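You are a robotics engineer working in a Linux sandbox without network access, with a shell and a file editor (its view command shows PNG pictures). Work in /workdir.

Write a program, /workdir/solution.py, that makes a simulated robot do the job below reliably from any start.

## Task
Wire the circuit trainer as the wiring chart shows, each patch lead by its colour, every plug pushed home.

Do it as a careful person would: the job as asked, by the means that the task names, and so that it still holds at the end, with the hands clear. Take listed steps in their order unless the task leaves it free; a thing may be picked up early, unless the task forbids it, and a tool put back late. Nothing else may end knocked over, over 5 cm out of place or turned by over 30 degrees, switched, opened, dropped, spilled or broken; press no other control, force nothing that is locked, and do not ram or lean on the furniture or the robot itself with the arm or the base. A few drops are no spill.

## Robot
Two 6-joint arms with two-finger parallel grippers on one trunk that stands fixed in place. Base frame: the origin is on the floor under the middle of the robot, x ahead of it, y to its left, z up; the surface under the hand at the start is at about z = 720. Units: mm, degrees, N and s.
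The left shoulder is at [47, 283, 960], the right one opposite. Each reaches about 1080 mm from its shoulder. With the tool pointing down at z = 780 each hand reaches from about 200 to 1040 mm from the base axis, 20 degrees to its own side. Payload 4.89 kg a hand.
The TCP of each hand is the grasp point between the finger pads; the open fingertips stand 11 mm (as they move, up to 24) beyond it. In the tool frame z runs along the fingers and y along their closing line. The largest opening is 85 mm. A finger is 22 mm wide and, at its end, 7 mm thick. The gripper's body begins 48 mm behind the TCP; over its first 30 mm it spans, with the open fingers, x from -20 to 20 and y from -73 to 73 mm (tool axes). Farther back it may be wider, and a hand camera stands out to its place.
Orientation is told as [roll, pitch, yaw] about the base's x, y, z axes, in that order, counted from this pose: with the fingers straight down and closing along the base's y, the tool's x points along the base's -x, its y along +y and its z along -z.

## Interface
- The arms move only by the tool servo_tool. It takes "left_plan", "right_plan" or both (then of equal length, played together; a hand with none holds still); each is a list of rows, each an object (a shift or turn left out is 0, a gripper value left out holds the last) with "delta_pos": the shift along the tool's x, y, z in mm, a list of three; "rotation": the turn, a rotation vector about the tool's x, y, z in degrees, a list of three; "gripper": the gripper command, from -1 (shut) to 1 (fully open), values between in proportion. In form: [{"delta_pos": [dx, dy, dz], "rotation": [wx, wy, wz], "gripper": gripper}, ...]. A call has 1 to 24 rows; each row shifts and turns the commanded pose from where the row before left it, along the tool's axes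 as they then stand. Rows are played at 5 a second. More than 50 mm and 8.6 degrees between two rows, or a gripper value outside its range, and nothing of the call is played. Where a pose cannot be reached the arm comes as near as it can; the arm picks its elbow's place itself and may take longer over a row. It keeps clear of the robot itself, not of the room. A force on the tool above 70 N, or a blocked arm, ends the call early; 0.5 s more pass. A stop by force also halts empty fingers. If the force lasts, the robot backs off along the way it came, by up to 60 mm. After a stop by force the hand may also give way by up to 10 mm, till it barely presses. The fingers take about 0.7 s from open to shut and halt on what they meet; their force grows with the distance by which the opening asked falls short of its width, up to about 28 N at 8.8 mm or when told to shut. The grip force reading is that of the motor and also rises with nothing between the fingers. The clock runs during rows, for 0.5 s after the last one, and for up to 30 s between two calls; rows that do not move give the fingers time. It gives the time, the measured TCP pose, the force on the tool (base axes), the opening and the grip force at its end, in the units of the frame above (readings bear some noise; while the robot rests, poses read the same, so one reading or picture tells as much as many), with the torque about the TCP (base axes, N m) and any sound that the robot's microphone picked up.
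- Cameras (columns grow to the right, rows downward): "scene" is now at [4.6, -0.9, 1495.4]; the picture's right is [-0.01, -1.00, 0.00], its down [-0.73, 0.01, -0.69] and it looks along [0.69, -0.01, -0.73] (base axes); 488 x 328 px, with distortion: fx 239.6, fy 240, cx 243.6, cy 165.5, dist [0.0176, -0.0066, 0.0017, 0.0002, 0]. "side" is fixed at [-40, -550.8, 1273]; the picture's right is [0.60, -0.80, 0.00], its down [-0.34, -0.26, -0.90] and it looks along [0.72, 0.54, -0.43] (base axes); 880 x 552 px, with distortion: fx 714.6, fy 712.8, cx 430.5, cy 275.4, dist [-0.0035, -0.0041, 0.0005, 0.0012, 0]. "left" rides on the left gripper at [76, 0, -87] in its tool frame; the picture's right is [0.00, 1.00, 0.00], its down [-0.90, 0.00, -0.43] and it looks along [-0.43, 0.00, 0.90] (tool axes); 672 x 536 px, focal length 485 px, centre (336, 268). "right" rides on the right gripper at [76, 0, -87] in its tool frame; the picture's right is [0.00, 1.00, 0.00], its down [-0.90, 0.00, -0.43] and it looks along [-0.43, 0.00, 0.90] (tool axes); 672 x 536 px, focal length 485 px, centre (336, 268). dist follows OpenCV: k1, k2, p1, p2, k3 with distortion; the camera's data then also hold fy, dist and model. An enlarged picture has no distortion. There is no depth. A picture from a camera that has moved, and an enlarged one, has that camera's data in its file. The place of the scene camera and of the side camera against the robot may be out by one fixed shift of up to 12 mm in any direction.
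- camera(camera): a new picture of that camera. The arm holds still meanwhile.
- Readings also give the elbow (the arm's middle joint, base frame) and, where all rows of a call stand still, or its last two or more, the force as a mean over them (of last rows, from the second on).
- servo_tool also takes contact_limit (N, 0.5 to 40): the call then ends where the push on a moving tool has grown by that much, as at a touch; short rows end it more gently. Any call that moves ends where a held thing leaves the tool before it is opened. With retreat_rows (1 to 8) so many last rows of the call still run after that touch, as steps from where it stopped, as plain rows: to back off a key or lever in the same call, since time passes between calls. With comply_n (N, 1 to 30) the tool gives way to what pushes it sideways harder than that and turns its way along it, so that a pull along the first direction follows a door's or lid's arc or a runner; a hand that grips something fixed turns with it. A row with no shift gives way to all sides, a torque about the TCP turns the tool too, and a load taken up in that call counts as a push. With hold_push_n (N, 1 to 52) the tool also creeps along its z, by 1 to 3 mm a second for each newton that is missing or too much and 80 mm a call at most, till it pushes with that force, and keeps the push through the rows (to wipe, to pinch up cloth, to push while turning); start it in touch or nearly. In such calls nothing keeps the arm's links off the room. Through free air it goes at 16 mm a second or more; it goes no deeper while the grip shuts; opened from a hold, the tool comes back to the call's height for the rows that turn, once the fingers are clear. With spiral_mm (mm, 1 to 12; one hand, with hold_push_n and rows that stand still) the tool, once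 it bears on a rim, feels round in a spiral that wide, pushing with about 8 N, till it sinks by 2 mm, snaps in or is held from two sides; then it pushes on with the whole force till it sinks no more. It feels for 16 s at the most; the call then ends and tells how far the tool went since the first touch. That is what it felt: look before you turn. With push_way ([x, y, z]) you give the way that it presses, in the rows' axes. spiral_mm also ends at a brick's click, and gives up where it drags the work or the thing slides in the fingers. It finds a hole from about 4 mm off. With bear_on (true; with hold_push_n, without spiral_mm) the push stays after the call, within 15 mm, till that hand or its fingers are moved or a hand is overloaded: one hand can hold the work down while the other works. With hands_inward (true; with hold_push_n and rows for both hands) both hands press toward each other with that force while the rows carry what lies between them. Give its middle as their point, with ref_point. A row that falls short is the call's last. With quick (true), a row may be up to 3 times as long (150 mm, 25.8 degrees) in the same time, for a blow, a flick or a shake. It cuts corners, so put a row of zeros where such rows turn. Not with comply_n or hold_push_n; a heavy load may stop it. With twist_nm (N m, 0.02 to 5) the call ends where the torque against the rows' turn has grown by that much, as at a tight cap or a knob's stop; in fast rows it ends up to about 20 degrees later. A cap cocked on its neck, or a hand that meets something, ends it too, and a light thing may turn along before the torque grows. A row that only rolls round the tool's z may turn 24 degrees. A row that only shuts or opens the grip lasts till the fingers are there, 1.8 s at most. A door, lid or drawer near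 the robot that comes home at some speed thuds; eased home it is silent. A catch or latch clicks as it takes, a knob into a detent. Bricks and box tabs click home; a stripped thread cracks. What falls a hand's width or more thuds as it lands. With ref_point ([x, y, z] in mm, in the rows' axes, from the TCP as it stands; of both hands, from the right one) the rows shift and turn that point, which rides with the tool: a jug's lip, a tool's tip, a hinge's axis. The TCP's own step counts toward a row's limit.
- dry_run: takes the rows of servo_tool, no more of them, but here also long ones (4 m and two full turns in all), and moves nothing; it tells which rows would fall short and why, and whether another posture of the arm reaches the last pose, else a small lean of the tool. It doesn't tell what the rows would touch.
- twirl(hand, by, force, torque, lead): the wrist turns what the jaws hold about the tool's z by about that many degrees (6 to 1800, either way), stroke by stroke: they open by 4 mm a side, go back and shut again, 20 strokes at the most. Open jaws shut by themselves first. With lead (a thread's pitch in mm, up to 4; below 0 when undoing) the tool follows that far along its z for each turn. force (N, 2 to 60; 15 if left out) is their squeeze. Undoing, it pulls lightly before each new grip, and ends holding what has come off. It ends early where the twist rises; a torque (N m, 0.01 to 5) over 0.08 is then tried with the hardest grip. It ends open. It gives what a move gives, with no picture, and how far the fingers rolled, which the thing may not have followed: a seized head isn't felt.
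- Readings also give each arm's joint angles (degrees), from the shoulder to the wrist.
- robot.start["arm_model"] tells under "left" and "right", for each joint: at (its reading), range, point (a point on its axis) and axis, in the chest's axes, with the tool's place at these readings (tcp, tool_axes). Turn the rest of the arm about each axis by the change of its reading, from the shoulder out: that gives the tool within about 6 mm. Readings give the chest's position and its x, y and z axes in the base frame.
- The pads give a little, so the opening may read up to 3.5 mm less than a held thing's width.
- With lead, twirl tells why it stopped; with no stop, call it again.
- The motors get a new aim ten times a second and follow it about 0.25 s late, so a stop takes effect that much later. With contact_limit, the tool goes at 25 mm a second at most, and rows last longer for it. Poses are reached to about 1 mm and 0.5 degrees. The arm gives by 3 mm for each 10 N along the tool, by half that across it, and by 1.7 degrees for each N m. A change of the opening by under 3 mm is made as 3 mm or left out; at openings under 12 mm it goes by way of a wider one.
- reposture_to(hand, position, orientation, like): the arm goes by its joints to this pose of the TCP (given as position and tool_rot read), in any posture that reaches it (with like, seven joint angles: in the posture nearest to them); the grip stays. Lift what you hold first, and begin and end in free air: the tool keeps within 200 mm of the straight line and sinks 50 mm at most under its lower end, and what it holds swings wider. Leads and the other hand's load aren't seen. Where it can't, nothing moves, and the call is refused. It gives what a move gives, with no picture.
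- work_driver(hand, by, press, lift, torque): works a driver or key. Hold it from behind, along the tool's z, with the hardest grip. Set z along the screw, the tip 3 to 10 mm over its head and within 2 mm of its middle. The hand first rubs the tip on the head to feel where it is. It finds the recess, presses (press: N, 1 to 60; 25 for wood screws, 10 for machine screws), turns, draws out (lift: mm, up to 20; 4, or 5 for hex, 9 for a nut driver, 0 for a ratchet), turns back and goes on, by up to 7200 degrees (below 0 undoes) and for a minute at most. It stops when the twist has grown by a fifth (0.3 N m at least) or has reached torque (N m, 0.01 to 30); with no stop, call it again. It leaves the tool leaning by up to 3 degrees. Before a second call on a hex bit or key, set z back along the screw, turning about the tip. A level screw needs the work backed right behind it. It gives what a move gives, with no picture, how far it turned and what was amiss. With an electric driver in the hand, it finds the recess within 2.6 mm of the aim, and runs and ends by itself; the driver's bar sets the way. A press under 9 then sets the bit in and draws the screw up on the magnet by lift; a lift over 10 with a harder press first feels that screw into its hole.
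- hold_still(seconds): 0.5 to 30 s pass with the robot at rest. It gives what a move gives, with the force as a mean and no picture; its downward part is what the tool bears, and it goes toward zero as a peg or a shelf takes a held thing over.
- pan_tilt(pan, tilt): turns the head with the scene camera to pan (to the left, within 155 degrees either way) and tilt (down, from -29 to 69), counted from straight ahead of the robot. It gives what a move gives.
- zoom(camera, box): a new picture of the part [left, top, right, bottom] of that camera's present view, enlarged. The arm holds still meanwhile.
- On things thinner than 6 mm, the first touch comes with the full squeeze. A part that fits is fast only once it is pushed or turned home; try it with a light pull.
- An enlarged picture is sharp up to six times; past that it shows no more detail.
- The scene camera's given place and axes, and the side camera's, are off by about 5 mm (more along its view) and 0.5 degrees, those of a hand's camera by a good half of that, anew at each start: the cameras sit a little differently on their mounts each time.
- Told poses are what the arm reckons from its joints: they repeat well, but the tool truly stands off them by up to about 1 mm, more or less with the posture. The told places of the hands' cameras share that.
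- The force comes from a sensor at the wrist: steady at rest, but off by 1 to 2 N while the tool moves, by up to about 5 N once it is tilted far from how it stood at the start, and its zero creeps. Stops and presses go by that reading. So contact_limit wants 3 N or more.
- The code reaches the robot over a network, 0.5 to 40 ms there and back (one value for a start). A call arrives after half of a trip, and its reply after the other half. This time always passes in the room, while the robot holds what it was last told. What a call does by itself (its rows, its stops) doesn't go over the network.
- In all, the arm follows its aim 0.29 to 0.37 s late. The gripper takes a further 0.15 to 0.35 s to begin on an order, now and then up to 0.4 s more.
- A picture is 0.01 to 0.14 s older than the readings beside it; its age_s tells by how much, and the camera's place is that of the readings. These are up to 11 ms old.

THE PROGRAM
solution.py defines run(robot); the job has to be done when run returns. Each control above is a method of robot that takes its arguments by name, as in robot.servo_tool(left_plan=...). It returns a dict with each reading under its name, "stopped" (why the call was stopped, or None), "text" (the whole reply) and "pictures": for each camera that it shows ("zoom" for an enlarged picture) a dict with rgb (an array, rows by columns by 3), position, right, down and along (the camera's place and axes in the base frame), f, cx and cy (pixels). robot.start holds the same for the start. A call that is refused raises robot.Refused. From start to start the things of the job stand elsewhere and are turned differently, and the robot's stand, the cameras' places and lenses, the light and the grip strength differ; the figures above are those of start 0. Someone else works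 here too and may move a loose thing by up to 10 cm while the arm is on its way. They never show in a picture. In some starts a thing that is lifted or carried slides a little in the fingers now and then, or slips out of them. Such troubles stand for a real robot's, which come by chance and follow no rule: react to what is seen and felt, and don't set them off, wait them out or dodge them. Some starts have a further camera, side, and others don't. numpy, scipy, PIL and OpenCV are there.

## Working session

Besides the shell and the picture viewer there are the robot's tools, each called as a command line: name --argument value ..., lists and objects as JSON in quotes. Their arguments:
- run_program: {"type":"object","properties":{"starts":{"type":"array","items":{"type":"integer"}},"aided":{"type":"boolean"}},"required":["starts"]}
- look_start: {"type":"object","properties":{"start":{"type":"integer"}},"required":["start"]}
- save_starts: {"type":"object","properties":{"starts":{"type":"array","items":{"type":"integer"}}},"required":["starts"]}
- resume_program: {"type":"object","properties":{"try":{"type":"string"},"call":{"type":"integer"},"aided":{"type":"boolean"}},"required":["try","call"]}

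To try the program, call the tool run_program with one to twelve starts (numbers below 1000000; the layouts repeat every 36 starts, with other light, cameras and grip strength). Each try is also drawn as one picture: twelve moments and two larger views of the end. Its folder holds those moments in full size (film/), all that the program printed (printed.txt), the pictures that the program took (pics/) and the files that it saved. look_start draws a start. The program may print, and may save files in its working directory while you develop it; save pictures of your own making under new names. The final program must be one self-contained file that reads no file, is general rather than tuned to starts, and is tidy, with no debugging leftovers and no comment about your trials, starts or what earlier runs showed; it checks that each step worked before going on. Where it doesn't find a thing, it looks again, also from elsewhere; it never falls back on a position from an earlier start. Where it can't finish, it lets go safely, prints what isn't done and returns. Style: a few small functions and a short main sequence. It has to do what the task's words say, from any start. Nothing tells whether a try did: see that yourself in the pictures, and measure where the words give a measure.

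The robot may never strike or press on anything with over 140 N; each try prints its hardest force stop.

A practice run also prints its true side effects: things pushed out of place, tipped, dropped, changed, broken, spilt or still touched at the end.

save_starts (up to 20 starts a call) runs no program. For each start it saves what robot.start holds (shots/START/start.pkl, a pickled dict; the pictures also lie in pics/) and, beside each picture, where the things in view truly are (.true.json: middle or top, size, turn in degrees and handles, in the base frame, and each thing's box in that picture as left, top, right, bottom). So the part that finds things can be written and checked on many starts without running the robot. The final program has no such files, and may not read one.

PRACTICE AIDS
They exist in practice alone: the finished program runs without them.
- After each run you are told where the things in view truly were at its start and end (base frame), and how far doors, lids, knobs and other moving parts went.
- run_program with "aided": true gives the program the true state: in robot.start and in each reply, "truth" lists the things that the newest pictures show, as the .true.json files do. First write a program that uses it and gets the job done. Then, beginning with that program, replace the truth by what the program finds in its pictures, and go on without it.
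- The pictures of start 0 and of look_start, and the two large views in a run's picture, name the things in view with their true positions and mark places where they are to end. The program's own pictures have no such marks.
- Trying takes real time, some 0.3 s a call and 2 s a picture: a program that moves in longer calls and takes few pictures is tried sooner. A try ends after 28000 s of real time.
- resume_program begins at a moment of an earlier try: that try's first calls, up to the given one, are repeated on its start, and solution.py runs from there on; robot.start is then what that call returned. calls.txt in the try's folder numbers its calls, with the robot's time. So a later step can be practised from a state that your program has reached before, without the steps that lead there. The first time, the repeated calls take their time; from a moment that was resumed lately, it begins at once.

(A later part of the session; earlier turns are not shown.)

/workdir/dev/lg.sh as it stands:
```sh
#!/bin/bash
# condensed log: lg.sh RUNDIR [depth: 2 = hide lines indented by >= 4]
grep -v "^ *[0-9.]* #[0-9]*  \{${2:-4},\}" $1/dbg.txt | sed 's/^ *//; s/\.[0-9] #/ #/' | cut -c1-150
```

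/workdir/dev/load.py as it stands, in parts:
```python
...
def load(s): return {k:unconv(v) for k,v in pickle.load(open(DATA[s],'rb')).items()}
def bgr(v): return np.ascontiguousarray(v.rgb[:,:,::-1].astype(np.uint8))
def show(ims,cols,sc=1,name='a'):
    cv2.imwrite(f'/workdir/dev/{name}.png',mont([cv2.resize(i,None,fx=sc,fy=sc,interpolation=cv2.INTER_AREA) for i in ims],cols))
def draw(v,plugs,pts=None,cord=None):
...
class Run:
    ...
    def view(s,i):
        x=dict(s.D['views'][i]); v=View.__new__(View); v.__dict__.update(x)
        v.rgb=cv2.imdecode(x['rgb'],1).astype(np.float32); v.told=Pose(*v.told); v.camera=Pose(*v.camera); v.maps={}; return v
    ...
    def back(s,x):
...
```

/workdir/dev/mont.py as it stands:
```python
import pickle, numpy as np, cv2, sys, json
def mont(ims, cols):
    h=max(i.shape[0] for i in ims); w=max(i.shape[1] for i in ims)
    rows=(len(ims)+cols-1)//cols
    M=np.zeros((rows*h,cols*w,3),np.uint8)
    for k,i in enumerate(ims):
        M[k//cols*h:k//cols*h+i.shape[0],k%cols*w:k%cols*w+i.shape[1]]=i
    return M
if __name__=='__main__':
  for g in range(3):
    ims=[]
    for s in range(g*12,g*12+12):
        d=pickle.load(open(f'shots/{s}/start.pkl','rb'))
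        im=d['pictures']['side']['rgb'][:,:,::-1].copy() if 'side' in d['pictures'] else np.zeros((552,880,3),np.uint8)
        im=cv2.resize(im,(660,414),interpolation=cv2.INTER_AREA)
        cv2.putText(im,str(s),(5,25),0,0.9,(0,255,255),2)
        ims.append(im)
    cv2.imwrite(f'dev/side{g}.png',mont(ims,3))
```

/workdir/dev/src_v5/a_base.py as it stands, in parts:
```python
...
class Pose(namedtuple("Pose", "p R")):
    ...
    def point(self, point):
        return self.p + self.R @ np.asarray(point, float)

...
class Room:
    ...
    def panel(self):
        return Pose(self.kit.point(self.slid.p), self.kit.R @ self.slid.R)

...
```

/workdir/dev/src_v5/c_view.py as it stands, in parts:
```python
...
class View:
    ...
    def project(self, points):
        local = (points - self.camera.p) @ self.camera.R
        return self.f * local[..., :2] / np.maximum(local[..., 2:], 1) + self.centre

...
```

```bash
cd /workdir && dev/lg.sh runs/035_start88 | grep -v "v[0-9]*+[0-9] @[-0-9,]* *$"; cat dev/load.py dev/t_end.py
```

```text
58 #56 e0 PANEL v14 home    
75 #70 e10 red v18+4 @61,290 56,335,-10 pin 0,0,-10 s0.85  | 56,290,-11 pin -0,0,-10 s0.82 
75 #70 e12 black v18+4 @61,290 -5,254,-38 pin 2,10,0 s0.60  | 80,221,-37 pin -0,10,-0 s0.54 
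84 #80 e14 black v18+7 @37,237 -5,254,-38 pin 2,10,-0 s0.60  | 79,220,-33 pin -1,9,3 s0.48 
84 #81 e16 PLAN l black -5,254,-38 -> 96 lean 59 cost 8.0/5.7 tilt 30
156 #116   set in 96 pecks 6 at 1.1 -2.5 depth 16.8 boot -4,9,-0
173 #124 Trying again: the plug did not go home in socket 96
185 #138 e21 PANEL v27 home   cov 95:7 
195 #150 e31 blue v31+4 @-62,55 -233,211,41 pin 4,-4,8 s0.38  | -217,201,71 pin 5,-1,9 s0.30 
195 #150 e32 black v31+4 @-62,55 -66,54,11 pin 8,4,-4 s0.65  | 80,198,-30 pin 3,8,-5 s0.62 
195 #151 e34 PLAN l black -66,54,11 -> 96 lean 14 cost 2.2/1.6 tilt 51
234 #170   set in 96 pecks 1 at 0.3 -0.1 depth 12.4 boot -10,2,0
260 #191 e39 PANEL v37 home 96   cov 95:13 
272 #203 e50 black v41+4 @80,198 79,196,-28 pin 3,8,-5 s0.69 
272 #204 e52 PLAN l black 79,196,-28 -> 13 lean 45 cost 7.8/6.8 tilt 12
318 #222   STOP stopped in row 14 (left hand): the held thing left the tool; the commanded pose is now the measured 
321 #223   set in 13 pecks 1 at 0.7 0.2 depth 19.5 boot -6,8,-0
337 #231 Trying again: the plug did not go home in socket 13
349 #245 e57 PANEL v47 home 96   cov 95:10 
366 #259 e66 yellow v51+4 @-18,-60 54,-186,16 pin -1,6,8 s0.66  | 83,-227,-28 pin -1,-8,-5 s0.59 
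366 #259 e68 black v51+4 @-18,-60 -48,25,5 pin 4,-9,1 s0.62 
366 #260 e70 PLAN r black -48,25,5 -> None slack 53 cost 12.7/4.7 tilt 19
384 #269   UNHOOK at -98,18,74 F 1,2,-2 anchor -62,55,0
387 #271 Trying again: the right hand did not arrive (stopped in row 2 (right hand): the force on the tool changed by as much as was asked; the comman
405 #287 e72 PANEL v55 home  PROUD 96 cov 95:5 
435 #307 e81 PANEL v59 home 96   cov 95:5 
451 #321 e91 black v63+4 @-47,25 -48,25,6 pin 4,-9,-0 s0.68 
451 #322 e93 PLAN l black -48,25,6 -> 13 lean 45 cost 9.4/7.7 tilt 44
461 #327 Trying again: the fingers met something on their way to the plug
479 #342 e95 PANEL v68 home 96   cov 95:7 
489 #354 e105 black v72+4 @-48,25 -48,24,6 pin 4,-9,-0 s0.69 
489 #355 e107 PLAN l black -48,24,6 -> 13 lean -59 cost 10.7/8.8 tilt 28
499 #360 Trying again: the fingers met something on their way to the plug
514 #375 e109 PANEL v77 home 96   cov 95:5 
514 #375 e118 SWEEP 95
552 #394 e119 PANEL v81 home 96   cov 95:9 
552 #394 e128 SWEEP 95
590 #413 e129 PANEL v85 home 96   cov 95:9 
590 #413 e138 SWEEP 95
628 #432 e139 PANEL v89 home 96   cov 95:9 
640 #444 e149 red v93+4 @56,312 56,335,-11 pin -0,0,-10 s0.82  | 56,290,-11 pin -0,-0,-10 s0.79 
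640 #445 e151 PLAN l red 56,335,-11 -> L lean 0 cost 1.5/0.7 tilt 0
687 #465   set in L pecks 1 at 0.9 -0.6 depth 10.3 boot -5,9,0
715 #487 e156 PANEL v99 home 96 L   cov 95:10 
727 #499 e166 red v103+4 @56,290 56,289,-11 pin -0,-0,-10 s0.81 
727 #500 e168 PLAN l red 56,289,-11 -> 95 lean 15 cost 0.9/0.8 tilt 14
770 #520   set in 95 pecks 1 at 1.8 0.4 depth 10.1 boot -7,-7,0
795 #541 e173 PANEL v109 home 95 96 L    
811 #555 e182 blue v113+4 @69,-206 47,-383,-36 pin -6,8,0 s0.82  | 82,-282,-37 pin 1,10,0 s0.79 
811 #555 e183 yellow v113+4 @69,-206 56,-194,-10 pin 0,0,-10 s0.68  | 86,-227,-37 pin 3,9,0 s0.60 
811 #556 e185 PLAN r yellow 56,-194,-10 -> 14 lean 14 cost 1.8/1.0 tilt 15
861 #576   set in 14 pecks 1 at 0.4 -0.6 depth 14.7 boot -10,0,0
890 #599 e190 PANEL v119 home 14 95 96 L    
902 #611 e199 yellow v123+4 @86,-227 77,-209,-29 pin 0,8,6 s0.42 
911 #621 e201 yellow v123+7 @77,-209 77,-208,-37 pin 0,10,-0 s0.51 
911 #622 e203 PLAN r yellow 77,-208,-37 -> None slack 43 cost 12.7/4.7 tilt 16
946 #634   laid at -77,-205,5 tilt 16
966 #651 e205 yellow v130+4 @-64,-230 -76,-217,-38 pin 7,7,0 s0.76 
966 #652 e207 PLAN r yellow -76,-217,-38 -> A1 lean 29 cost 4.0/1.9 tilt 60
1009 #673   set in A1 pecks 1 at 1.7 -0.4 depth 9.5 boot -5,9,-0
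1037 #696 e212 PANEL v136 home 14 95 96 A1 L   cov A2:3 
1037 #696 e221 SWEEP A2
1079 #715 e222 PANEL v140 home 14 95 96 A1 L    
1091 #727 e231 blue v144+4 @64,-332 87,-274,-37 pin -1,10,-0 s0.86  | 46,-370,-37 pin -5,8,2 s0.85 
1091 #728 e233 PLAN r blue 46,-370,-37 -> A2 lean 45 cost 3.5/2.5 tilt 55
1247 #821   set in A2 pecks 25 at -6.7 -0.9 depth 5.4 boot -10,2,-0
1276 #844 e238 PANEL v150 home 14 95 96 A1 A2 L    
1288 #856 e247 blue v154+4 @87,-274 88,-273,-37 pin -5,9,-0 s0.82 
1288 #857 e249 PLAN r blue 88,-273,-37 -> N lean 29 cost 3.4/2.9 tilt 59
1339 #875   set in N pecks 1 at 1.6 0.5 depth 10.0 boot -9,4,0
1365 #897 e254 PANEL v160 home 14 95 A1 A2 L N   cov 96:69 
1365 #897 e263 SWEEP 96
1405 #918 e264 PANEL v164 home 14 95 A1 A2 L N   cov 96:67 
1405 #918 e273 SWEEP 96
1444 #939 e274 PANEL v168 home 14 95 A1 A2 L N   cov 96:71 
1444 #939 e283 SWEEP 96
1484 #960 e284 PANEL v172 home 14 95 A1 A2 L N   cov 96:69 
1500 #974 e293 black v176+4 @-48,24 -59,14,6 pin 4,-9,-0 s0.56  | -65,52,15 pin 2,1,-10 s0.32 
1512 #984 e295 black v176+7 @-62,33 -59,13,6 pin 4,-9,-0 s0.49 
1512 #985 e297 PLAN l black -59,13,6 -> None slack 36 cost 16.0/5.5 tilt 0
1522 #989 Trying again: the fingers met something on their way to the plug
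1538 #1004 e298 PANEL v183 home 14 95 A1 A2 L N   cov 96:63 
1548 #1016 e307 black v187+4 @-62,33 -58,12,6 pin 3,-9,2 s0.48 
1556 #1026 e309 black v187+7 @-58,12 -58,13,5 pin 4,-9,0 s0.53 
1556 #1027 e311 PLAN l black -58,13,5 -> None slack 19 cost 15.2/4.7 tilt 16
1591 #1041   laid at -139,161,-14 tilt 18
1608 #1057 e313 black v194+4 @-157,187 -148,185,-38 pin 10,3,0 s0.69 
1608 #1058 e315 PLAN l black -148,185,-38 -> 13 lean 29 cost 8.0/4.5 tilt 60
1612 #1060 Trying again: there is no clear way for the left hand
1622 #1073 e316 PANEL v198 home 14 95 A1 A2 L N   cov 96:61 
1632 #1085 e325 black v202+4 @-148,185 -148,185,-37 pin 10,3,-0 s0.70  | -55,166,-29 pin -8,0,6 s0.31 
1632 #1086 e327 PLAN l black -148,185,-37 -> 13 lean 29 cost 5.2/3.5 tilt 58
1636 #1088 Trying again: there is no clear way for the left hand
1647 #1101 e328 PANEL v206 home 14 95 A1 A2 L N   cov 96:57 
1658 #1113 e337 black v210+4 @-102,175 -148,185,-37 pin 10,3,1 s0.63  | -27,164,-31 pin 9,-0,5 s0.40 
1658 #1114 e339 PLAN l black -148,185,-37 -> 13 lean -59 cost 11.4/6.0 tilt 33
1704 #1133   set in 13 pecks 1 at 1.4 0.3 depth 9.9 boot -9,-4,-0
1721 #1142   STOP stopped in row 3 (left hand): the force on the tool passed its limit at 70 N (the readings are from after the stop); the commanded p
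1735 #1156 e344 PANEL v216 home 13 14 95 A1 A2 L N   cov 96:60 
1753 #1180 e355 black v224+4 @-120,260 -78,80,43 pin -1,9,4 s0.32 
1763 #1190 e357 black v224+7 @-78,80 -66,50,13 pin -3,7,7 s0.35 
1763 #1191 e359 PLAN l black -66,50,13 -> None lean -105 cost 15.3/7.3 tilt 68
1775 #1196 Trying again: the fingers met something on their way to the plug
1793 #1211 e361 PANEL v232 home 13 14 95 A1 A2 L N   cov 96:62 
1812 #1235 e372 black v240+4 @-120,260 -77,82,47 pin -1,9,5 s0.35 
1850 #1281 e380 black v255+4 @60,290 184,194,-11 pin 6,1,-8 s0.35 
1886 #1317 e386 black v266+4 @130,-110 -28,-11,54 pin 4,-8,3 s0.41 
1961 #1403 Trying again: no loose black plug could be found and reached
1971 #1415 e402 PANEL v297 home 13 14 95 A1 A2 L N   cov 96:71 
2106 #1477 e411 PANEL v301 home 13 14 95 A1 A2 L N   cov 96:73 
2140 #1515 e422 black v311+6 @-119,261 -281,324,29 pin -0,10,-1 s0.66 
2177 #1561 e428 black v326+6 @131,110 -5,-30,41 pin -3,-9,-4 s0.53 
2217 #1607 e434 black v341+6 @-280,1 -113,32,29 pin 9,1,-4 s0.38 
2247 #1637 e438 black v350+6 @130,-110 -47,26,26 pin 4,-7,6 s0.60 
2276 #1667 e442 black v359+6 @202,339 143,198,56 pin -5,1,9 s0.33 
2300 #1695 e446 black v368+6 @22,480 180,348,-23 pin 4,-7,-6 s0.31 
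2310 #1705 e448 black v368+9 @180,348 62,178,-19 pin 10,-3,-1 s0.44 
2310 #1706 e450 PLAN l black 62,178,-19 -> None lean -75 cost 13.1/5.1 tilt 16
2316 #1710 Trying again: the plug is not where it was seen
2331 #1725 e452 PANEL v378 home 13 14 95 A1 A2 L N   cov 96:62 
2378 #1779 e465 black v394+6 @130,110 -21,12,12 pin -3,4,8 s0.37 
2423 #1827 e471 black v409+6 @-280,-1 -108,30,30 pin 8,5,-3 s0.44 
2433 #1837 e473 black v409+9 @-108,30 -64,6,16 pin 3,-2,-9 s0.30 
2433 #1838 e475 PLAN r black -64,6,16 -> None lean -59 cost 11.0/3.0 tilt 41
2447 #1845 Trying again: the fingers did not close on the plug
2463 #1860 e477 PANEL v419 home 13 14 95 A1 A2 L N   cov 96:70 
2514 #1916 e490 black v435+6 @131,110 -17,21,16 pin 1,-8,-6 s0.39 
2541 #1946 e494 black v444+6 @130,-110 -17,-39,13 pin 0,-8,6 s0.32 
2564 #1974 e498 black v453+6 @-280,-0 -117,28,33 pin -7,-6,4 s0.49 
2575 #1984 e500 black v453+9 @-117,28 -63,53,16 pin 2,1,-10 s0.46 
2575 #1985 e502 PLAN r black -63,53,16 -> None slack 59 cost 13.7/5.7 tilt 34
2596 #1994   UNHOOK at -81,21,92 F 1,-0,-3 anchor -18,-60,0
2601 #1996 Trying again: the right hand did not arrive (stopped in row 4 (right hand): the force on the tool changed by as much as was asked; the comm
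2616 #2011 e504 PANEL v462 home 14 95 A1 A2 L N  PROUD 13 cov 96:7 
2651 #2031 e513 PANEL v466 home 13 14 95 A1 A2 L N  PROUD 96  
2681 #2051 e522 PANEL v470 home 13 14 95 96 A1 A2 L N    
2687 #2053 All leads are wired.
2687 #2053 real 3580 cpu 226
import sys,glob,pickle,time,os
sys.path.insert(0,'/workdir/dev')
from mont import mont
for f in sorted(glob.glob('/workdir/src/*.py')): exec(compile(open(f).read(),f,'exec'))
np.set_printoptions(suppress=True,precision=2,linewidth=180)
def unconv(x):
    if isinstance(x,dict) and 'rgb' in x:
        v=View.__new__(View); v.__dict__.update(x); v.rgb=v.rgb.astype(np.float32); v.told=Pose(*v.told); v.camera=Pose(*v.camera); v.maps={}; return v
    if isinstance(x,tuple) and len(x)==2 and isinstance(x[0],np.ndarray): return Pose(*x)
    if isinstance(x,list): return [unconv(y) for y in x]
    return x
DATA={int(p.split('start')[1].split('/')[0]):p for p in glob.glob('/workdir/runs/00[89]_*/data.pkl')}
def load(s): return {k:unconv(v) for k,v in pickle.load(open(DATA[s],'rb')).items()}
def bgr(v): return np.ascontiguousarray(v.rgb[:,:,::-1].astype(np.uint8))
def show(ims,cols,sc=1,name='a'):
    cv2.imwrite(f'/workdir/dev/{name}.png',mont([cv2.resize(i,None,fx=sc,fy=sc,interpolation=cv2.INTER_AREA) for i in ims],cols))
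def draw(v,plugs,pts=None,cord=None):
    im=bgr(v)
    if pts is not None and len(pts):
        for q in v.project(pts): cv2.circle(im,tuple(q.round().astype(int)),0,(255,255,255),-1)
    for p in plugs:
        for q in v.project(outline(v,p.centre,p.pin)[0]): cv2.circle(im,tuple(q.round().astype(int)),1,(0,255,0),-1)
        for a,b,c in ((p.centre+17*p.pin,p.centre+31*p.pin,(255,0,255)),(p.centre+7*p.pin+7*p.boot,p.centre+7*p.pin+17*p.boot,(255,255,0))):
            cv2.line(im,*[tuple(v.project(x).round().astype(int)) for x in (a,b)],c,1)
    if cord is not None:
        for q in v.project(cord): cv2.circle(im,tuple(q.round().astype(int)),2,(255,0,255),-1)
    return im
def crop(im,v,p,r):
    c=np.clip(v.project(np.array(p,float)).astype(int),r,[im.shape[1]-r,im.shape[0]-r]); return im[c[1]-r:c[1]+r,c[0]-r:c[0]+r]
def refit_chart(D):
    pl,q=find_marks(D['chart','left'],CHART_RINGS,TABLE_Z,CHART_LEAN,place_of(D['chartpose']),(42,42,9))
    return standing_at(pl,TABLE_Z,CHART_LEAN)
class Run:
    def __init__(s,name):
        s.D=pickle.load(open(f'/workdir/runs/{name}/dbg.pkl','rb')); s.events=s.D['events']; s.cache={}
        for p in sorted(glob.glob(f'/workdir/runs/{name}/dbg_v*.pkl')): s.D['views']+=pickle.load(open(p,'rb'))
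    def view(s,i):
        x=dict(s.D['views'][i]); v=View.__new__(View); v.__dict__.update(x)
        v.rgb=cv2.imdecode(x['rgb'],1).astype(np.float32); v.told=Pose(*v.told); v.camera=Pose(*v.camera); v.maps={}; return v
    def prints(s,r):
        if 'p' not in s.cache:
            e=[e for e in s.events if e['name']=='check_panel'][0]; s.cache['p']=printed_places([s.view(e['v']+k) for k in range(4)],r)
        return s.cache['p']
    def back(s,x):
        if isinstance(x,tuple) and x and isinstance(x[0],str):
            k=x[0]
            if k=='Room': r=Room(Pose(*x[1]),Pose(*x[2])); r.plugged=set(x[3]); r.prints=x[4] if len(x)>4 else s.prints(r); r.slid=Pose(*x[5]) if len(x)>5 else r.slid; return r
            if k=='Hand':
                class R: pass
                rb=R(); rb.start=s.D['start']; rb.dry_run=lambda **k:{'text':'every row is in reach'}; h=Hand(rb,x[1]); h.aim=Pose(*x[2]); h.opening=x[3]; h.load=x[4] if len(x)>4 else h.load; return h
            if k=='Job':
                class R: pass
                rb=R(); rb.start=s.D["start"]; rb.dry_run=lambda **k:{"text":"every row is in reach"}; j=Job(rb); j.room=s.back(x[1]); j.on_panel=x[2]; j.failed=s.back(x[3]) if len(x)>5 else []; j.moves=Counter(x[4])
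                if len(x)>5: h=s.back(x[5]); j.hands=[h if o.side==h.side else o for o in j.hands]; j.hand=h
                for o in j.hands: o.aim=o.aim if len(x)>5 and o is j.hand else o.rest
                j.wiring={'red':('L','95'),'black':('13','96'),'yellow':('A1','14'),'blue':('N','A2')}; return j
            return globals()[k](*[s.back(y) for y in x[1:]])
        if isinstance(x,list): return [s.back(y) for y in x]
        return x
    def lp(s,i):
        e=s.events[i]; job,views,colour,spot=s.back(e['args']); return job,[s.view(k) for k in views],colour,spot,s.back(e.get('out'))
exec(open('/workdir/dev/load.py').read())
ims=[]
for name in sys.argv[1:]:
    R=Run(name); e=[e for e in R.events if e['name']=='check_panel'][-1]; room=R.back(e['args'])[0].room
    for k in (0,3):
        v=R.view(e['v']+k); im=bgr(v); c=v.project(room.kit.point([-45,0,10])).astype(int)
        y0=max(c[1]-130,0); ims.append(im[y0:y0+260,:])
show(ims,2,1)
```

```bash
cd /workdir && dev/lg.sh runs/035_start107 | grep -v "v[0-9]*+[0-9] @[-0-9,]* *$" | cut -c1-130 | head -120
```

```text
60 #58 e0 PANEL v15 home    
76 #72 e9 red v19+4 @61,290 88,281,-37 pin 0,10,0 s0.88  | 54,335,-9 pin 0,0,-10 s0.84 
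76 #72 e12 black v19+4 @61,290 119,263,-41 pin 8,5,-4 s0.76  | 99,205,-37 pin -7,-8,0 s0.74 
76 #73 e14 PLAN l black 119,263,-41 -> 96 lean 29 cost 4.9/3.7 tilt 38
130 #97   set in 96 pecks 1 at 1.0 0.0 depth 10.1 boot -9,-4,-0
157 #118 e19 PANEL v25 home 96    
168 #130 e30 black v29+4 @96,201 89,201,-37 pin 5,-9,0 s0.72 
168 #131 e32 PLAN l black 89,201,-37 -> None slack 30 cost 12.7/4.7 tilt 45
197 #141   laid at -96,228,2 tilt 45
214 #157 e36 black v33+4 @-86,265 -116,219,-37 pin 7,7,0 s0.80 
214 #158 e38 PLAN l black -116,219,-37 -> 13 lean 29 cost 3.2/2.1 tilt 61
263 #178   set in 13 pecks 1 at 0.8 -0.1 depth 10.2 boot -5,9,-0
290 #199 e43 PANEL v39 home 13 96    
301 #211 e54 red v43+4 @71,308 88,281,-37 pin 0,10,0 s0.89  | 55,334,-11 pin -0,1,-10 s0.83 
301 #212 e56 PLAN l red 55,334,-11 -> L lean 0 cost 1.5/0.7 tilt 3
348 #233   set in L pecks 1 at 1.0 0.3 depth 9.6 boot -5,9,-0
375 #255 e61 PANEL v49 home 13 96 L    
386 #267 e72 red v53+4 @88,281 76,263,-37 pin 0,10,1 s0.74 
386 #268 e74 PLAN l red 76,263,-37 -> None slack 32 cost 12.1/4.1 tilt 26
414 #278   laid at -19,325,-11 tilt 29
429 #294 e78 red v57+4 @-41,317 -43,293,-37 pin -2,10,0 s0.74 
429 #295 e80 PLAN l red -43,293,-37 -> None lean -120 cost 12.2/1.7 tilt 28
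458 #307   laid at -128,274,-13 tilt 33
474 #323 e85 red v62+4 @-119,289 -118,259,-37 pin -5,8,0 s0.71 
474 #324 e87 PLAN l red -118,259,-37 -> None lean 120 cost 17.2/4.2 tilt 28
504 #337   laid at -65,305,-15 tilt 30
523 #353 e90 PANEL v67 home 13 96 L    
534 #365 e101 red v71+4 @-56,316 -63,286,-37 pin 0,10,-0 s0.75 
534 #366 e103 PLAN l red -63,286,-37 -> 95 lean 59 cost 12.9/9.5 tilt 29
575 #383   set in 95 pecks 1 at 0.7 0.2 depth 9.7 boot 9,-5,-0
605 #405 e108 PANEL v77 home 13 95 96 L    
628 #431 e120 blue v85+4 @60,-290 106,-311,-37 pin -3,-9,-0 s0.88  | 57,-289,-10 pin 0,0,-10 s0.78 
628 #431 e121 yellow v85+4 @60,-290 103,-264,-35 pin 4,-9,1 s0.87  | 97,-206,-33 pin -1,-9,3 s0.82 
628 #432 e123 PLAN r yellow 103,-264,-35 -> None lean 90 cost 8.9/0.9 tilt 7
669 #449   laid at -107,-251,-14 tilt 0
686 #465 e126 yellow v90+4 @-105,-240 -112,-245,-37 pin -4,9,0 s0.78 
686 #466 e128 PLAN r yellow -112,-245,-37 -> 14 lean 29 cost 3.8/3.2 tilt 61
729 #485   set in 14 pecks 1 at 1.2 -0.5 depth 10.6 boot -10,1,-0
757 #508 e133 PANEL v96 home 13 14 95 96 L    
776 #532 e144 yellow v104+4 @-120,-260 -66,-82,42 pin 2,9,-5 s0.38 
786 #542 e146 yellow v104+7 @-66,-82 84,-212,-27 pin 8,5,-5 s0.41 
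786 #543 e148 PLAN r yellow 84,-212,-27 -> A1 lean 45 cost 3.0/1.7 tilt 29
830 #562   set in A1 pecks 1 at 1.1 0.4 depth 12.2 boot 1,-10,0
845 #570 Trying again: the plug did not go home in socket A1
858 #584 e153 PANEL v113 home 13 14 95 96 L   cov A2:1 
869 #596 e162 yellow v117+4 @-18,-125 -5,-158,6 pin -4,-9,-0 s0.81 
869 #597 e164 PLAN r yellow -5,-158,6 -> None lean -135 cost 12.1/4.1 tilt 61
910 #617   laid at -94,-278,-13 tilt 58
929 #633 e167 yellow v122+4 @-92,-283 -58,-265,-37 pin 7,-7,-0 s0.86 
929 #634 e169 PLAN r yellow -58,-265,-37 -> A1 lean 45 cost 3.8/2.7 tilt 42
970 #653   set in A1 pecks 1 at 1.3 -0.4 depth 14.2 boot -3,-10,-0
999 #675 e174 PANEL v128 home 13 14 95 96 A1 L    
1011 #687 e183 blue v132+4 @82,-300 106,-311,-37 pin -4,-9,1 s0.87  | 57,-289,-10 pin 0,0,-10 s0.84 
1011 #688 e185 PLAN r blue 57,-289,-10 -> A2 lean 14 cost 2.7/0.8 tilt 15
1054 #707   set in A2 pecks 1 at 1.9 -0.8 depth 9.1 boot -7,7,0
1081 #729 e190 PANEL v138 home 13 14 95 96 A1 A2 L    
1093 #741 e199 blue v142+4 @91,-296 98,-298,-37 pin -8,-6,1 s0.87 
1093 #742 e201 PLAN r blue 98,-298,-37 -> None lean -105 cost 9.0/1.0 tilt 9
1123 #753   laid at -39,-327,-15 tilt 15
1142 #769 e204 blue v147+4 @-53,-335 -51,-325,-37 pin -10,-2,0 s0.83 
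1142 #770 e206 PLAN r blue -51,-325,-37 -> N lean 45 cost 4.3/3.7 tilt 45
1193 #788   set in N pecks 1 at 0.8 -0.3 depth 10.3 boot -7,7,-0
1221 #810 e211 PANEL v153 home 13 14 95 96 A1 A2 L N    
1225 #811 Trying again: there is no clear way for the right hand
1351 #875 e220 PANEL v157 home 13 14 95 96 A1 A2 N  PROUD L  
1355 #876 Trying again: there is no clear way for the right hand
1366 #889 e229 PANEL v161 home 13 14 95 96 A1 A2 N  PROUD L  
1370 #890 Trying again: there is no clear way for the right hand
1381 #903 e238 PANEL v165 home 13 14 95 96 A1 A2 N  PROUD L  
1385 #904 Trying again: there is no clear way for the right hand
1397 #917 e247 PANEL v169 home 13 14 95 96 A1 A2 N  PROUD L  
1400 #918 Trying again: there is no clear way for the right hand
1411 #931 e256 PANEL v173 home 13 14 95 96 A1 A2 N  PROUD L  
1415 #932 Trying again: there is no clear way for the right hand
1426 #945 e265 PANEL v177 home 13 14 95 96 A1 A2 N  PROUD L  
1430 #946 Trying again: there is no clear way for the right hand
1441 #959 e274 PANEL v181 home 13 14 95 96 A1 A2 N  PROUD L  
1445 #960 Trying again: there is no clear way for the right hand
1456 #973 e283 PANEL v185 home 13 14 95 96 A1 A2 N  PROUD L  
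1460 #974 Trying again: there is no clear way for the right hand
1471 #987 e292 PANEL v189 home 13 14 95 96 A1 A2 N  PROUD L  
1475 #988 Trying again: there is no clear way for the right hand
1486 #1001 e301 PANEL v193 home 13 14 95 96 A1 A2 N  PROUD L  
1490 #1002 Trying again: there is no clear way for the right hand
1502 #1015 e310 PANEL v197 home 13 14 95 96 A1 A2 N  PROUD L  
1506 #1016 Trying again: there is no clear way for the right hand
1517 #1029 e319 PANEL v201 home 13 14 95 96 A1 A2 N  PROUD L  
1520 #1030 Trying again: there is no clear way for the right hand
1532 #1043 e328 PANEL v205 home 13 14 95 96 A1 A2 N  PROUD L  
1536 #1044 Trying again: there is no clear way for the right hand
1547 #1057 e337 PANEL v209 home 13 14 95 96 A1 A2 N  PROUD L  
1551 #1058 Trying again: there is no clear way for the right hand
1562 #1071 e346 PANEL v213 home 13 14 95 96 A1 A2 N  PROUD L  
1566 #1072 Trying again: there is no clear way for the right hand
1577 #1085 e355 PANEL v217 home 13 14 95 96 A1 A2 N  PROUD L  
1581 #1086 Trying again: there is no clear way for the right hand
1592 #1099 e364 PANEL v221 home 13 14 95 96 A1 A2 N  PROUD L  
1596 #1100 Trying again: there is no clear way for the right hand
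1607 #1113 e373 PANEL v225 home 13 14 95 96 A1 A2 N  PROUD L  
1611 #1114 Trying again: there is no clear way for the right hand
1622 #1127 e382 PANEL v229 home 13 14 95 96 A1 A2 N  PROUD L  
1626 #1128 Trying again: there is no clear way for the right hand
1638 #1141 e391 PANEL v233 home 13 14 95 96 A1 A2 N  PROUD L  
1642 #1142 Trying again: there is no clear way for the right hand
1653 #1155 e400 PANEL v237 home 13 14 95 96 A1 A2 N  PROUD L  
1657 #1156 Trying again: there is no clear way for the right hand
1668 #1169 e409 PANEL v241 home 13 14 95 96 A1 A2 N  PROUD L  
1675 #1171 Not done, no plug is home in L
1675 #1171 real 2449 cpu 136
```

```bash
cd /workdir && awk '{n=$2; sub("#","",n); if (n>=1128 && n<=1145) print}' runs/035_start88/dbg.txt | cut -c1-330; echo; awk '{n=$2; sub("#","",n); if (n+0>=81 && n+0<=125) print}' runs/035_start88/dbg.txt | cut -c1-200; echo; grep "stand 96" runs/035_start88/dbg.txt | cut -c1-100 | tail -22
```

```text
1694.0 #1129     look e341 v215 [-2.  -0.6  1. ] ang 0 s0.38 
1704.0 #1133   set in 13 pecks 1 at 1.4 0.3 depth 9.9 boot -9,-4,-0
1711.2 #1137       force [ 1.3 -0.2  0.7] z 57.1 w 0.0
1718.7 #1140       force [-2.8  3.  21.9] z 5.3 w 0.0
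1719.9 #1141       force [-3.7  3.8 26.3] z 4.6 w 0.0
1721.0 #1142       heard : snap
1721.0 #1142   STOP stopped in row 3 (left hand): the force on the tool passed its limit at 70 N (the readings are from after the stop); the commanded pose is now the measured one

  84.4 #81 e16 PLAN l black -5,254,-38 -> 96 lean 59 cost 8.0/5.7 tilt 30
  93.0 #85     look e17 v25 [0.2 0.3 0.3] ang 0 s0.99 
  98.1 #87       force [ 0.  -0.5  1.3] z -74.5 w 12.7
 119.1 #96     look e18 v26 [ 4.1 -0.4  2.3] ang 0 s0.74 
 156.7 #116   set in 96 pecks 6 at 1.1 -2.5 depth 16.8 boot -4,9,-0
 164.5 #120       force [-0.7  0.3  1.5] z 57.2 w 0.0
 173.2 #124 Trying again: the plug did not go home in socket 96

 715.2 #487       stand 96 fill 1.00 s0.79 [ 0.2  0.5 -2.4]
 795.5 #541       stand 96 fill 0.97 s0.90 [-0.4  0.1 -2.4]
 890.7 #599       stand 96 fill 1.00 s0.88 [-0.3 -0.4 -2.3]
1037.6 #696       stand 96 fill 1.00 s0.88 [-0.3 -0.5 -2.4]
1079.0 #715       stand 96 fill 1.00 s0.85 [-0.5 -0.3 -2.5]
1276.4 #844       stand 96 fill 1.00 s0.88 [-0.3 -0.4 -2.5]
1365.7 #897       stand 96 fill 0.45 s0.65 [ 0.9  0.4 -2.3]
1405.4 #918       stand 96 fill 0.47 s0.67 [ 1.3  0.3 -2.6]
1444.8 #939       stand 96 fill 0.46 s0.68 [-0.2  0.  -1.7]
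1484.5 #960       stand 96 fill 0.46 s0.63 [-0.1 -0.1 -1.8]
1538.1 #1004       stand 96 fill 0.43 s0.65 [-0.2  0.  -1.3]
1622.2 #1073       stand 96 fill 0.40 s0.66 [ 0.1  0.  -1. ]
1647.1 #1101       stand 96 fill 0.43 s0.64 [ 0.3 -0.1 -0.5]
1735.1 #1156       stand 96 fill 0.41 s0.68 [-0.3 -0.6 -1.2]
1793.0 #1211       stand 96 fill 0.43 s0.66 [ 0.  -0.1 -1.9]
1971.5 #1415       stand 96 fill 0.43 s0.58 [-0.3 -0.3 -1.8]
2106.7 #1477       stand 96 fill 0.40 s0.57 [ 0.1 -0.2 -2.5]
2331.5 #1725       stand 96 fill 0.43 s0.63 [-0.4 -0.5 -1.4]
2463.4 #1860       stand 96 fill 0.40 s0.60 [ 0.7 -0.3 -1.7]
2616.1 #2011       stand 96 fill 0.93 s0.62 [ 0.6  0.4 -2.7]
2651.1 #2031       stand 96 fill 0.92 s0.64 [ 0.7  0.2 -2.7]
2681.2 #2051       stand 96 fill 0.92 s0.61 [-0.   0.  -2.9]
```

```bash
cd /workdir && cat > dev/t_p.py <<'EOF'
exec(open('/workdir/dev/load.py').read())
R=Run(sys.argv[1]); ims=[]
for i in sys.argv[2:]:
    e=R.events[int(i)]; room=R.back(e['args'])[0].room
    for k in range(4):
        v=R.view(e['v']+k); im=bgr(v); c=v.project(room.panel.point([-45,0,10])).astype(int)
        y0=min(max(c[1]-130,0),536-260); ims.append(im[y0:y0+260,:])
show(ims,2,1)
EOF
python dev/t_p.py 035_start88 254
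```

```text
(no output)
```

View /workdir/dev/a.png

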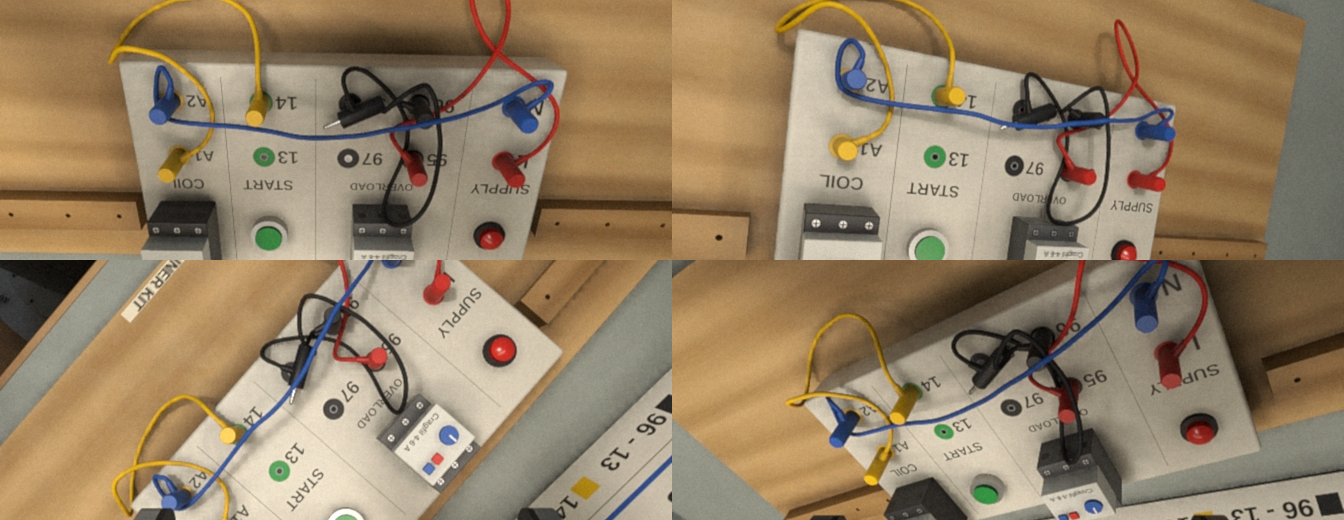

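```bash
cd /workdir && for d in runs/026_* runs/035_*; do grep -B12 "did not go home" $d/dbg.txt | grep "set in\|did not go home\|PLAN\|STOP\|look" | sed "s|^ *|${d#runs/} |" | cut -c1-140; done; echo; cat runs/026_*/dbg.txt runs/035_*/dbg.txt | grep "set in" | awk '{for(i=1;i<=NF;i++) if($i=="depth") printf "%d\n", $(i+1)}' | sort -n | uniq -c | tr '\n' ';'; echo; cat runs/035_*/dbg.txt | grep Trying | cut -d: -f2 | cut -c1-70 | sort | uniq -c
```

```text
035_start107 786.3 #543 e148 PLAN r yellow 84,-212,-27 -> A1 lean 45 cost 3.0/1.7 tilt 29
035_start107 796.4 #548     look e149 v111 [0.1 0.6 0.1] ang 1 s0.15 
035_start107 819.1 #558     look e150 v112 [ 5.3 -1.4  5.2] ang 1 s0.76 
035_start107 830.1 #562   set in A1 pecks 1 at 1.1 0.4 depth 12.2 boot 1,-10,0
035_start107 845.1 #570 Trying again: the plug did not go home in socket A1
035_start88 84.4 #81 e16 PLAN l black -5,254,-38 -> 96 lean 59 cost 8.0/5.7 tilt 30
035_start88 93.0 #85     look e17 v25 [0.2 0.3 0.3] ang 0 s0.99 
035_start88 119.1 #96     look e18 v26 [ 4.1 -0.4  2.3] ang 0 s0.74 
035_start88 156.7 #116   set in 96 pecks 6 at 1.1 -2.5 depth 16.8 boot -4,9,-0
035_start88 173.2 #124 Trying again: the plug did not go home in socket 96
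035_start88 272.0 #204 e52 PLAN l black 79,196,-28 -> 13 lean 45 cost 7.8/6.8 tilt 12
035_start88 280.6 #208     look e53 v45 [-0.   0.   0.3] ang 1 s0.94 
035_start88 311.5 #219     look e54 v46 [-0.6 -1.2 -0.5] ang 1 s0.59 
035_start88 318.3 #222   STOP stopped in row 14 (left hand): the held thing left the tool; the commanded pose is now the measured 
035_start88 321.3 #223   set in 13 pecks 1 at 0.7 0.2 depth 19.5 boot -6,8,-0
035_start88 337.5 #231 Trying again: the plug did not go home in socket 13

      2 5;      2 6;      4 7;     16 8;     50 9;     34 10;     18 11;     15 12;     15 13;     30 14;      7 15;      2 16;      1 19;
      1  no loose black plug could be found and reached
      1  no loose yellow plug could be found and reached
      5  the fingers did not close on the plug
      7  the fingers met something on their way to the plug
      2  the left hand did not arrive (out of reach)
      1  the left hand was stopped in row 5 (left hand)
      1  the pin did not find socket 14
      1  the pin did not find socket 95
      2  the pin did not find socket 96
      2  the pin did not find socket L
      1  the plug did not go home in socket 13
      1  the plug did not go home in socket 96
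      1  the plug did not go home in socket A1
      1  the plug is not where it was seen
      1  the plug still sits tight
      1  the right hand did not arrive (stopped in row 2 (right hand)
      1  the right hand did not arrive (stopped in row 3 (right hand)
      1  the right hand did not arrive (stopped in row 4 (right hand)
      1  the right hand was stopped in row 5 (right hand)
      3  there is no clear way for the left hand
     22  there is no clear way for the right hand
```

```bash
cd /workdir && for d in runs/026_* runs/035_*; do grep -B6 "passed its limit" $d/dbg.txt | sed "s|^ *|${d#runs/} |" | cut -c1-140; done; grep -B8 -A3 thud runs/035_start77/dbg.txt | cut -c1-150
```

```text
026_start68 605.7 #390       force [ 1.  -0.4  0.4] z -45.4 w 12.8
026_start68 618.5 #396     look e114 v84 [-0.1 -0.   0.1] ang 1 s0.62 
026_start68 628.9 #400   set in A1 pecks 1 at 0.7 -0.1 depth 8.6 boot -5,9,-0
026_start68 635.5 #404       force [ 0.8  0.1 -0.2] z 56.9 w 0.0
026_start68 641.6 #407       force [-3.2 -3.4 27. ] z 5.1 w 0.0
026_start68 642.9 #408       heard : snap
026_start68 642.9 #408   STOP stopped in row 3 (right hand): the force on the tool passed its limit at 70 N (the readings are from
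026_start71 1330.9 #849       force [-1.3  0.1 23.4] z -0.8 w 0.0
026_start71 1342.2 #854       force [-1.   0.  13.1] z 1.3 w 0.0
026_start71 1343.5 #855       force [-1.7 -1.3 21.2] z 1.1 w 0.0
026_start71 1344.7 #856       force [-2.2 -2.2 25.9] z 1.0 w 0.0
026_start71 1346.0 #857       force [-2.9 -3.4 33.9] z 0.8 w 0.0
026_start71 1347.2 #858       force [-4. -5. 41.] z 0.6 w 0.0
026_start71 1348.6 #859   STOP stopped in row 3 (right hand): the force on the tool passed its limit at 87 N (the readings are from
035_start88 1694.0 #1129     look e341 v215 [-2.  -0.6  1. ] ang 0 s0.38 
035_start88 1704.0 #1133   set in 13 pecks 1 at 1.4 0.3 depth 9.9 boot -9,-4,-0
035_start88 1711.2 #1137       force [ 1.3 -0.2  0.7] z 57.1 w 0.0
035_start88 1718.7 #1140       force [-2.8  3.  21.9] z 5.3 w 0.0
035_start88 1719.9 #1141       force [-3.7  3.8 26.3] z 4.6 w 0.0
035_start88 1721.0 #1142       heard : snap
035_start88 1721.0 #1142   STOP stopped in row 3 (left hand): the force on the tool passed its limit at 70 N (the readings are from after th
 217.0 #160 e38 yellow v35+4 @-53,222 
 217.0 #160 e39 black v35+4 @-53,222 -119,275,-38 pin -10,-1,-0 s0.77  | -12,164,-38 pin -10,-0,0 s0.34 
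 217.0 #161 e41 PLAN l black -119,275,-38 -> 96 lean 59 cost 4.4/4.0 tilt 30
 223.5 #165     look e42 v39 [-0.4 -0.3  0. ] ang 1 s0.91 
 228.2 #167       force [0.5 0.5 0.3] z -74.4 w 12.9
 248.4 #175     look e43 v40 [-0.5 -0.1 -0.1] ang 0 s0.97 
 395.7 #265   laid at -148,279,-15 tilt 30
 401.6 #268 Trying again: the pin did not find socket 96
 409.5 #273   heard : thud
 417.0 #283       stand L fill 0.29 s0.44 [-1.   0.2 -1. ]
 417.0 #283       stand 96 fill 0.50 s0.44 [ 1.6  0.3 -1.8]
 417.0 #283       stand N fill 0.28 s0.43 [ 1.1  1.  -2. ]
```

```bash
cd /workdir && for d in runs/026_* runs/035_*; do grep -B9 "did not find" $d/dbg.txt | grep "set in\|did not find\|PLAN\|STOP\|look" | sed "s|^ *|${d#runs/} |" | cut -c1-140; done; for d in runs/026_* runs/035_*; do echo -n "${d#runs/}: "; grep "set in" $d/dbg.txt | awk '{printf "%s:%s ", $5, $7}'; echo; done
```

```text
035_start104 272.7 #196 e52 PLAN l red 41,413,-45 -> L lean 29 cost 2.8/1.7 tilt 62
035_start104 281.1 #200     look e53 v45 [-0.8  0.1  0. ] ang 3 s0.92 
035_start104 311.5 #210     look e54 v46 [0.  0.  0.5] ang 1 s0.67 
035_start104 458.5 #302 Trying again: the pin did not find socket L
035_start73 385.5 #265 e66 PLAN l red 16,398,-47 -> L lean 45 cost 5.4/4.2 tilt 45
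035_start73 396.6 #270     look e67 v56 [-0.5 -0.  -0. ] ang 1 s0.94 
035_start73 427.7 #282     look e68 v57 [-0.1 -0.  -0. ] ang 0 s0.88 
035_start73 582.2 #375 Trying again: the pin did not find socket L
035_start74 437.3 #291 e81 PLAN l red 50,408,-47 -> 95 lean 59 cost 8.4/3.9 tilt 30
035_start74 447.1 #296     look e82 v61 [-0.5 -0.4 -0.3] ang 1 s0.96 
035_start74 483.1 #310     look e83 v62 [-0.5 -0.6 -0.1] ang 0 s0.96 
035_start74 639.3 #403 Trying again: the pin did not find socket 95
035_start77 217.0 #161 e41 PLAN l black -119,275,-38 -> 96 lean 59 cost 4.4/4.0 tilt 30
035_start77 223.5 #165     look e42 v39 [-0.4 -0.3  0. ] ang 1 s0.91 
035_start77 248.4 #175     look e43 v40 [-0.5 -0.1 -0.1] ang 0 s0.97 
035_start77 401.6 #268 Trying again: the pin did not find socket 96
035_start91 132.7 #100 e21 PLAN l black -30,261,-38 -> 96 lean 45 cost 6.3/4.6 tilt 45
035_start91 140.0 #104     look e22 v27 [-0.1  0.6  0.3] ang 0 s0.97 
035_start91 166.7 #114     look e23 v28 [0.4 0.9 0.6] ang 1 s0.88 
035_start91 317.6 #206 Trying again: the pin did not find socket 96
035_start91 943.0 #590     look e150 v97 [0.4 0.2 0.3] ang 3 s0.75 
035_start91 988.3 #615 e154 PLAN r yellow -108,-244,-37 -> 14 lean 29 cost 4.1/3.6 tilt 60
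035_start91 996.3 #619     look e155 v102 [-0.2  0.3  0.2] ang 1 s0.91 
035_start91 1021.8 #629     look e156 v103 [-0.2  0.2 -0.2] ang 0 s0.71 
035_start91 1174.1 #722 Trying again: the pin did not find socket 14
026_start61: 96:1 13:1 L:3 95:1 14:1 A1:1 A2:1 N:1 
026_start62: 96:1 13:9 L:1 95:1 14:9 A1:23 A2:1 N:1 
026_start63: 96:1 13:9 L:1 14:1 A1:1 A2:1 N:3 
026_start64: 96:1 13:1 L:1 95:1 A1:1 14:1 A2:1 N:1 
026_start65: 96:1 13:1 L:1 95:1 14:3 A1:1 A2:1 N:1 
026_start66: 96:2 13:18 95:1 L:1 A1:2 14:1 A2:2 N:1 
026_start67: 96:3 13:1 L:1 95:1 14:1 A1:1 A2:1 N:9 
026_start68: 96:1 13:1 L:1 95:1 14:1 A1:1 A2:1 N:1 14:1 
026_start69: 96:1 13:7 L:1 95:2 A1:1 14:1 A2:1 N:1 
026_start70: 13:1 96:3 L:2 95:1 14:1 A1:1 A2:1 N:1 
026_start71: 96:1 13:3 L:1 95:1 A1:1 14:1 A2:1 N:1 
026_start72: 96:1 13:1 L:1 95:1 14:1 A2:1 N:1 
035_start104: 96:1 13:4 L:1 95:1 14:1 A1:1 A2:1 N:1 
035_start107: 96:1 13:1 L:1 95:1 14:1 A1:1 A1:1 A2:1 N:1 
035_start108: 96:1 13:3 L:3 95:1 14:2 14:1 A1:2 A2:1 N:1 
035_start73: 96:1 13:3 L:1 95:2 14:1 A1:1 A2:1 N:1 
035_start74: 96:1 13:1 L:2 95:1 14:1 A2:1 N:1 A1:1 
035_start75: 96:1 13:1 L:1 95:7 14:1 A1:1 A2:1 N:1 
035_start76: 96:1 13:1 L:1 95:1 A1:1 14:3 A2:1 N:1 
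035_start77: 96:1 13:1 L:1 95:1 14:3 A1:1 A2:1 N:1 
035_start78: 96:1 13:1 L:1 95:1 14:1 A1:1 A2:4 N:6 
035_start88: 96:6 96:1 13:1 L:1 95:1 14:1 A1:1 A2:25 N:1 13:1 
035_start91: 96:6 13:1 L:6 95:1 14:3 A1:1 A2:1 N:1 
035_start99: 96:1 13:1 L:1 95:1 14:1 A1:1 A2:1 N:1 14:1 
```

```bash
cd /workdir && sed -n '205,222p' runs/035_start104/calls.txt | cut -c1-220; diff dev/src_v4/f_work.py src/f_work.py | head -120; cat > dev/t_q.py <<'EOF'
exec(open('/workdir/dev/load.py').read())
ims=[]
for name,i in (('035_start104',54),('035_start73',68),('035_start74',83),('035_start77',43),('035_start91',23),('035_start91',156)):
    R=Run(name); e=R.events[i]; v=R.view(e['v']); p=R.back(e['out'])
    ims.append(cv2.resize(draw(v,[p]),(450,450)))
show(ims,3,1)
EOF
python dev/t_q.py
```

```text
205 294.5 s servo_tool
206 298.7 s servo_tool
207 303.0 s servo_tool
208 307.2 s servo_tool
209 311.5 s servo_tool
210 311.5 s zoom
211 314.1 s servo_tool
212 315.4 s servo_tool
213 318.0 s servo_tool
214 318.9 s servo_tool
215 320.1 s servo_tool
216 322.5 s servo_tool
217 323.4 s servo_tool
218 324.6 s servo_tool
219 327.0 s servo_tool
220 327.9 s servo_tool
221 329.1 s servo_tool
222 331.5 s servo_tool
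31a32,67
> def twist(hand, room, plug):
>     """Turns a held plug about its axis to either side and back, as far as the hand has room."""
>     for sense in (1, -1):
>         turns = turn(np.outer(np.arange(0, 65, 8), sense * plug.pin))
>         path = Pose(plug.centre + turns @ (hand.aim.p - plug.centre), turns @ hand.aim.R)
>         free = np.flatnonzero(np.cumprod(room.clearance(hand.arm, path, hand_points(13.0)) > 2))
>         if len(free) > 1:
>             hand.follow(path.pick(np.r_[free[1:], free[::-1]]))
> 
> 
> def pull_out(hand, room, plug):
>     """Draws a standing plug out of its hole, too gently to lift the kit; tells whether it sat so tight that it had to be twisted."""
>     unloaded, start, pull, tight = hand.force, hand.pose, 0.0, False
>     for _ in range(14):
>         if pull > 7:
>             tight = True
>             twist(hand, room, plug)
>         hand.move(hand.aim.shifted(np.clip(((hand.force - unloaded) @ plug.pin - 16) / 3.3, -5, 0) * plug.pin))
>         pull = (hand.force - unloaded) @ plug.pin
>         if (start.p - hand.pose.p) @ plug.pin > PIN_LENGTH:
>             break
>     if pull > 5 or not hand.holds:
>         hand.grip(22.0)
>         raise Trouble("the plug still sits tight")
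>     return tight
> 
> 
> def close_in(hand, pose, on_ground):
>     """Brings the open fingers to a grasp; for a cord on the ground they go on till they touch, and stay in touch as they shut."""
>     ready, end = pose.back(10), pose.shifted(-10 * on_ground * UP)
>     if hand.follow(stack([stretch(hand.aim, ready, 10), stretch(ready, pose, 2), stretch(pose, end, 1.5)]), contact_limit=6):
>         if (pose.p - hand.pose.p) @ pose.R[:, 2] > 3.5:
>             raise Trouble("the fingers met something on their way to the plug")
>         hand.move(hand.pose.shifted((-0.3 - hand.opening / 2 * abs(pose.R[2, 1]) if on_ground else 0.5) * UP))
> 
> 
33c69
<     """Grips and lifts a plug; gives its pose in the tool's frame."""
---
>     """Grips and lifts a plug; gives its pose in the tool's frame, with no score if it may have turned in the fingers."""
45,48c81
<     if hand.follow(stack([stretch(hand.aim, pose.back(10), 10), stretch(pose.back(10), pose, 2)]), contact_limit=6):
<         if norm(hand.pose.p - pose.p) > 3.5:
<             raise Trouble("the fingers met something on their way to the plug")
<         hand.move(hand.pose.shifted(0.5 * UP))
---
>     close_in(hand, pose, grasp.slack > 0 and room.lies_flat(pose.point([0, 0, PAD_END])))
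53c86
<     held, standing = plug.within(hand.pose), plug.pin[2] < -0.9
---
>     held, top = plug.within(hand.pose), hand.aim.p[2] + 35
55c88,90
<     hand.carefully(hand.aim.shifted(35 * (-plug.pin if standing else UP)), 7, 20 if standing else GUARD)
---
>     if plug.pin[2] < -0.9 and not grasp.slack and pull_out(hand, room, plug):
>         held = held._replace(score=0.0)
>     hand.carefully(hand.aim.shifted((top - hand.aim.p[2]) * UP), 7)
135c170,171
<         if push > 47 and norm(aside) < 3 or push > 18 and proud < 0.2 or proud < -3:
---
>         at_bottom = proud < 0.2 and push > 18 or proud < 1.4 and (push > 30 or "snap" in hand.reply["text"])
>         if at_bottom or push > 45 and norm(aside) < 3 or proud < -3:
137c173
<         hand.move(hand.aim.shifted(0.2 * aside - np.clip((52 - push) / 3.3, 0, 4) * UP), step=2.5, rest=1)
---
>         hand.move(hand.aim.shifted(0.2 * aside - np.clip((50 - push) / 3.3, 0, 3) * UP), step=2.5, rest=1)
```

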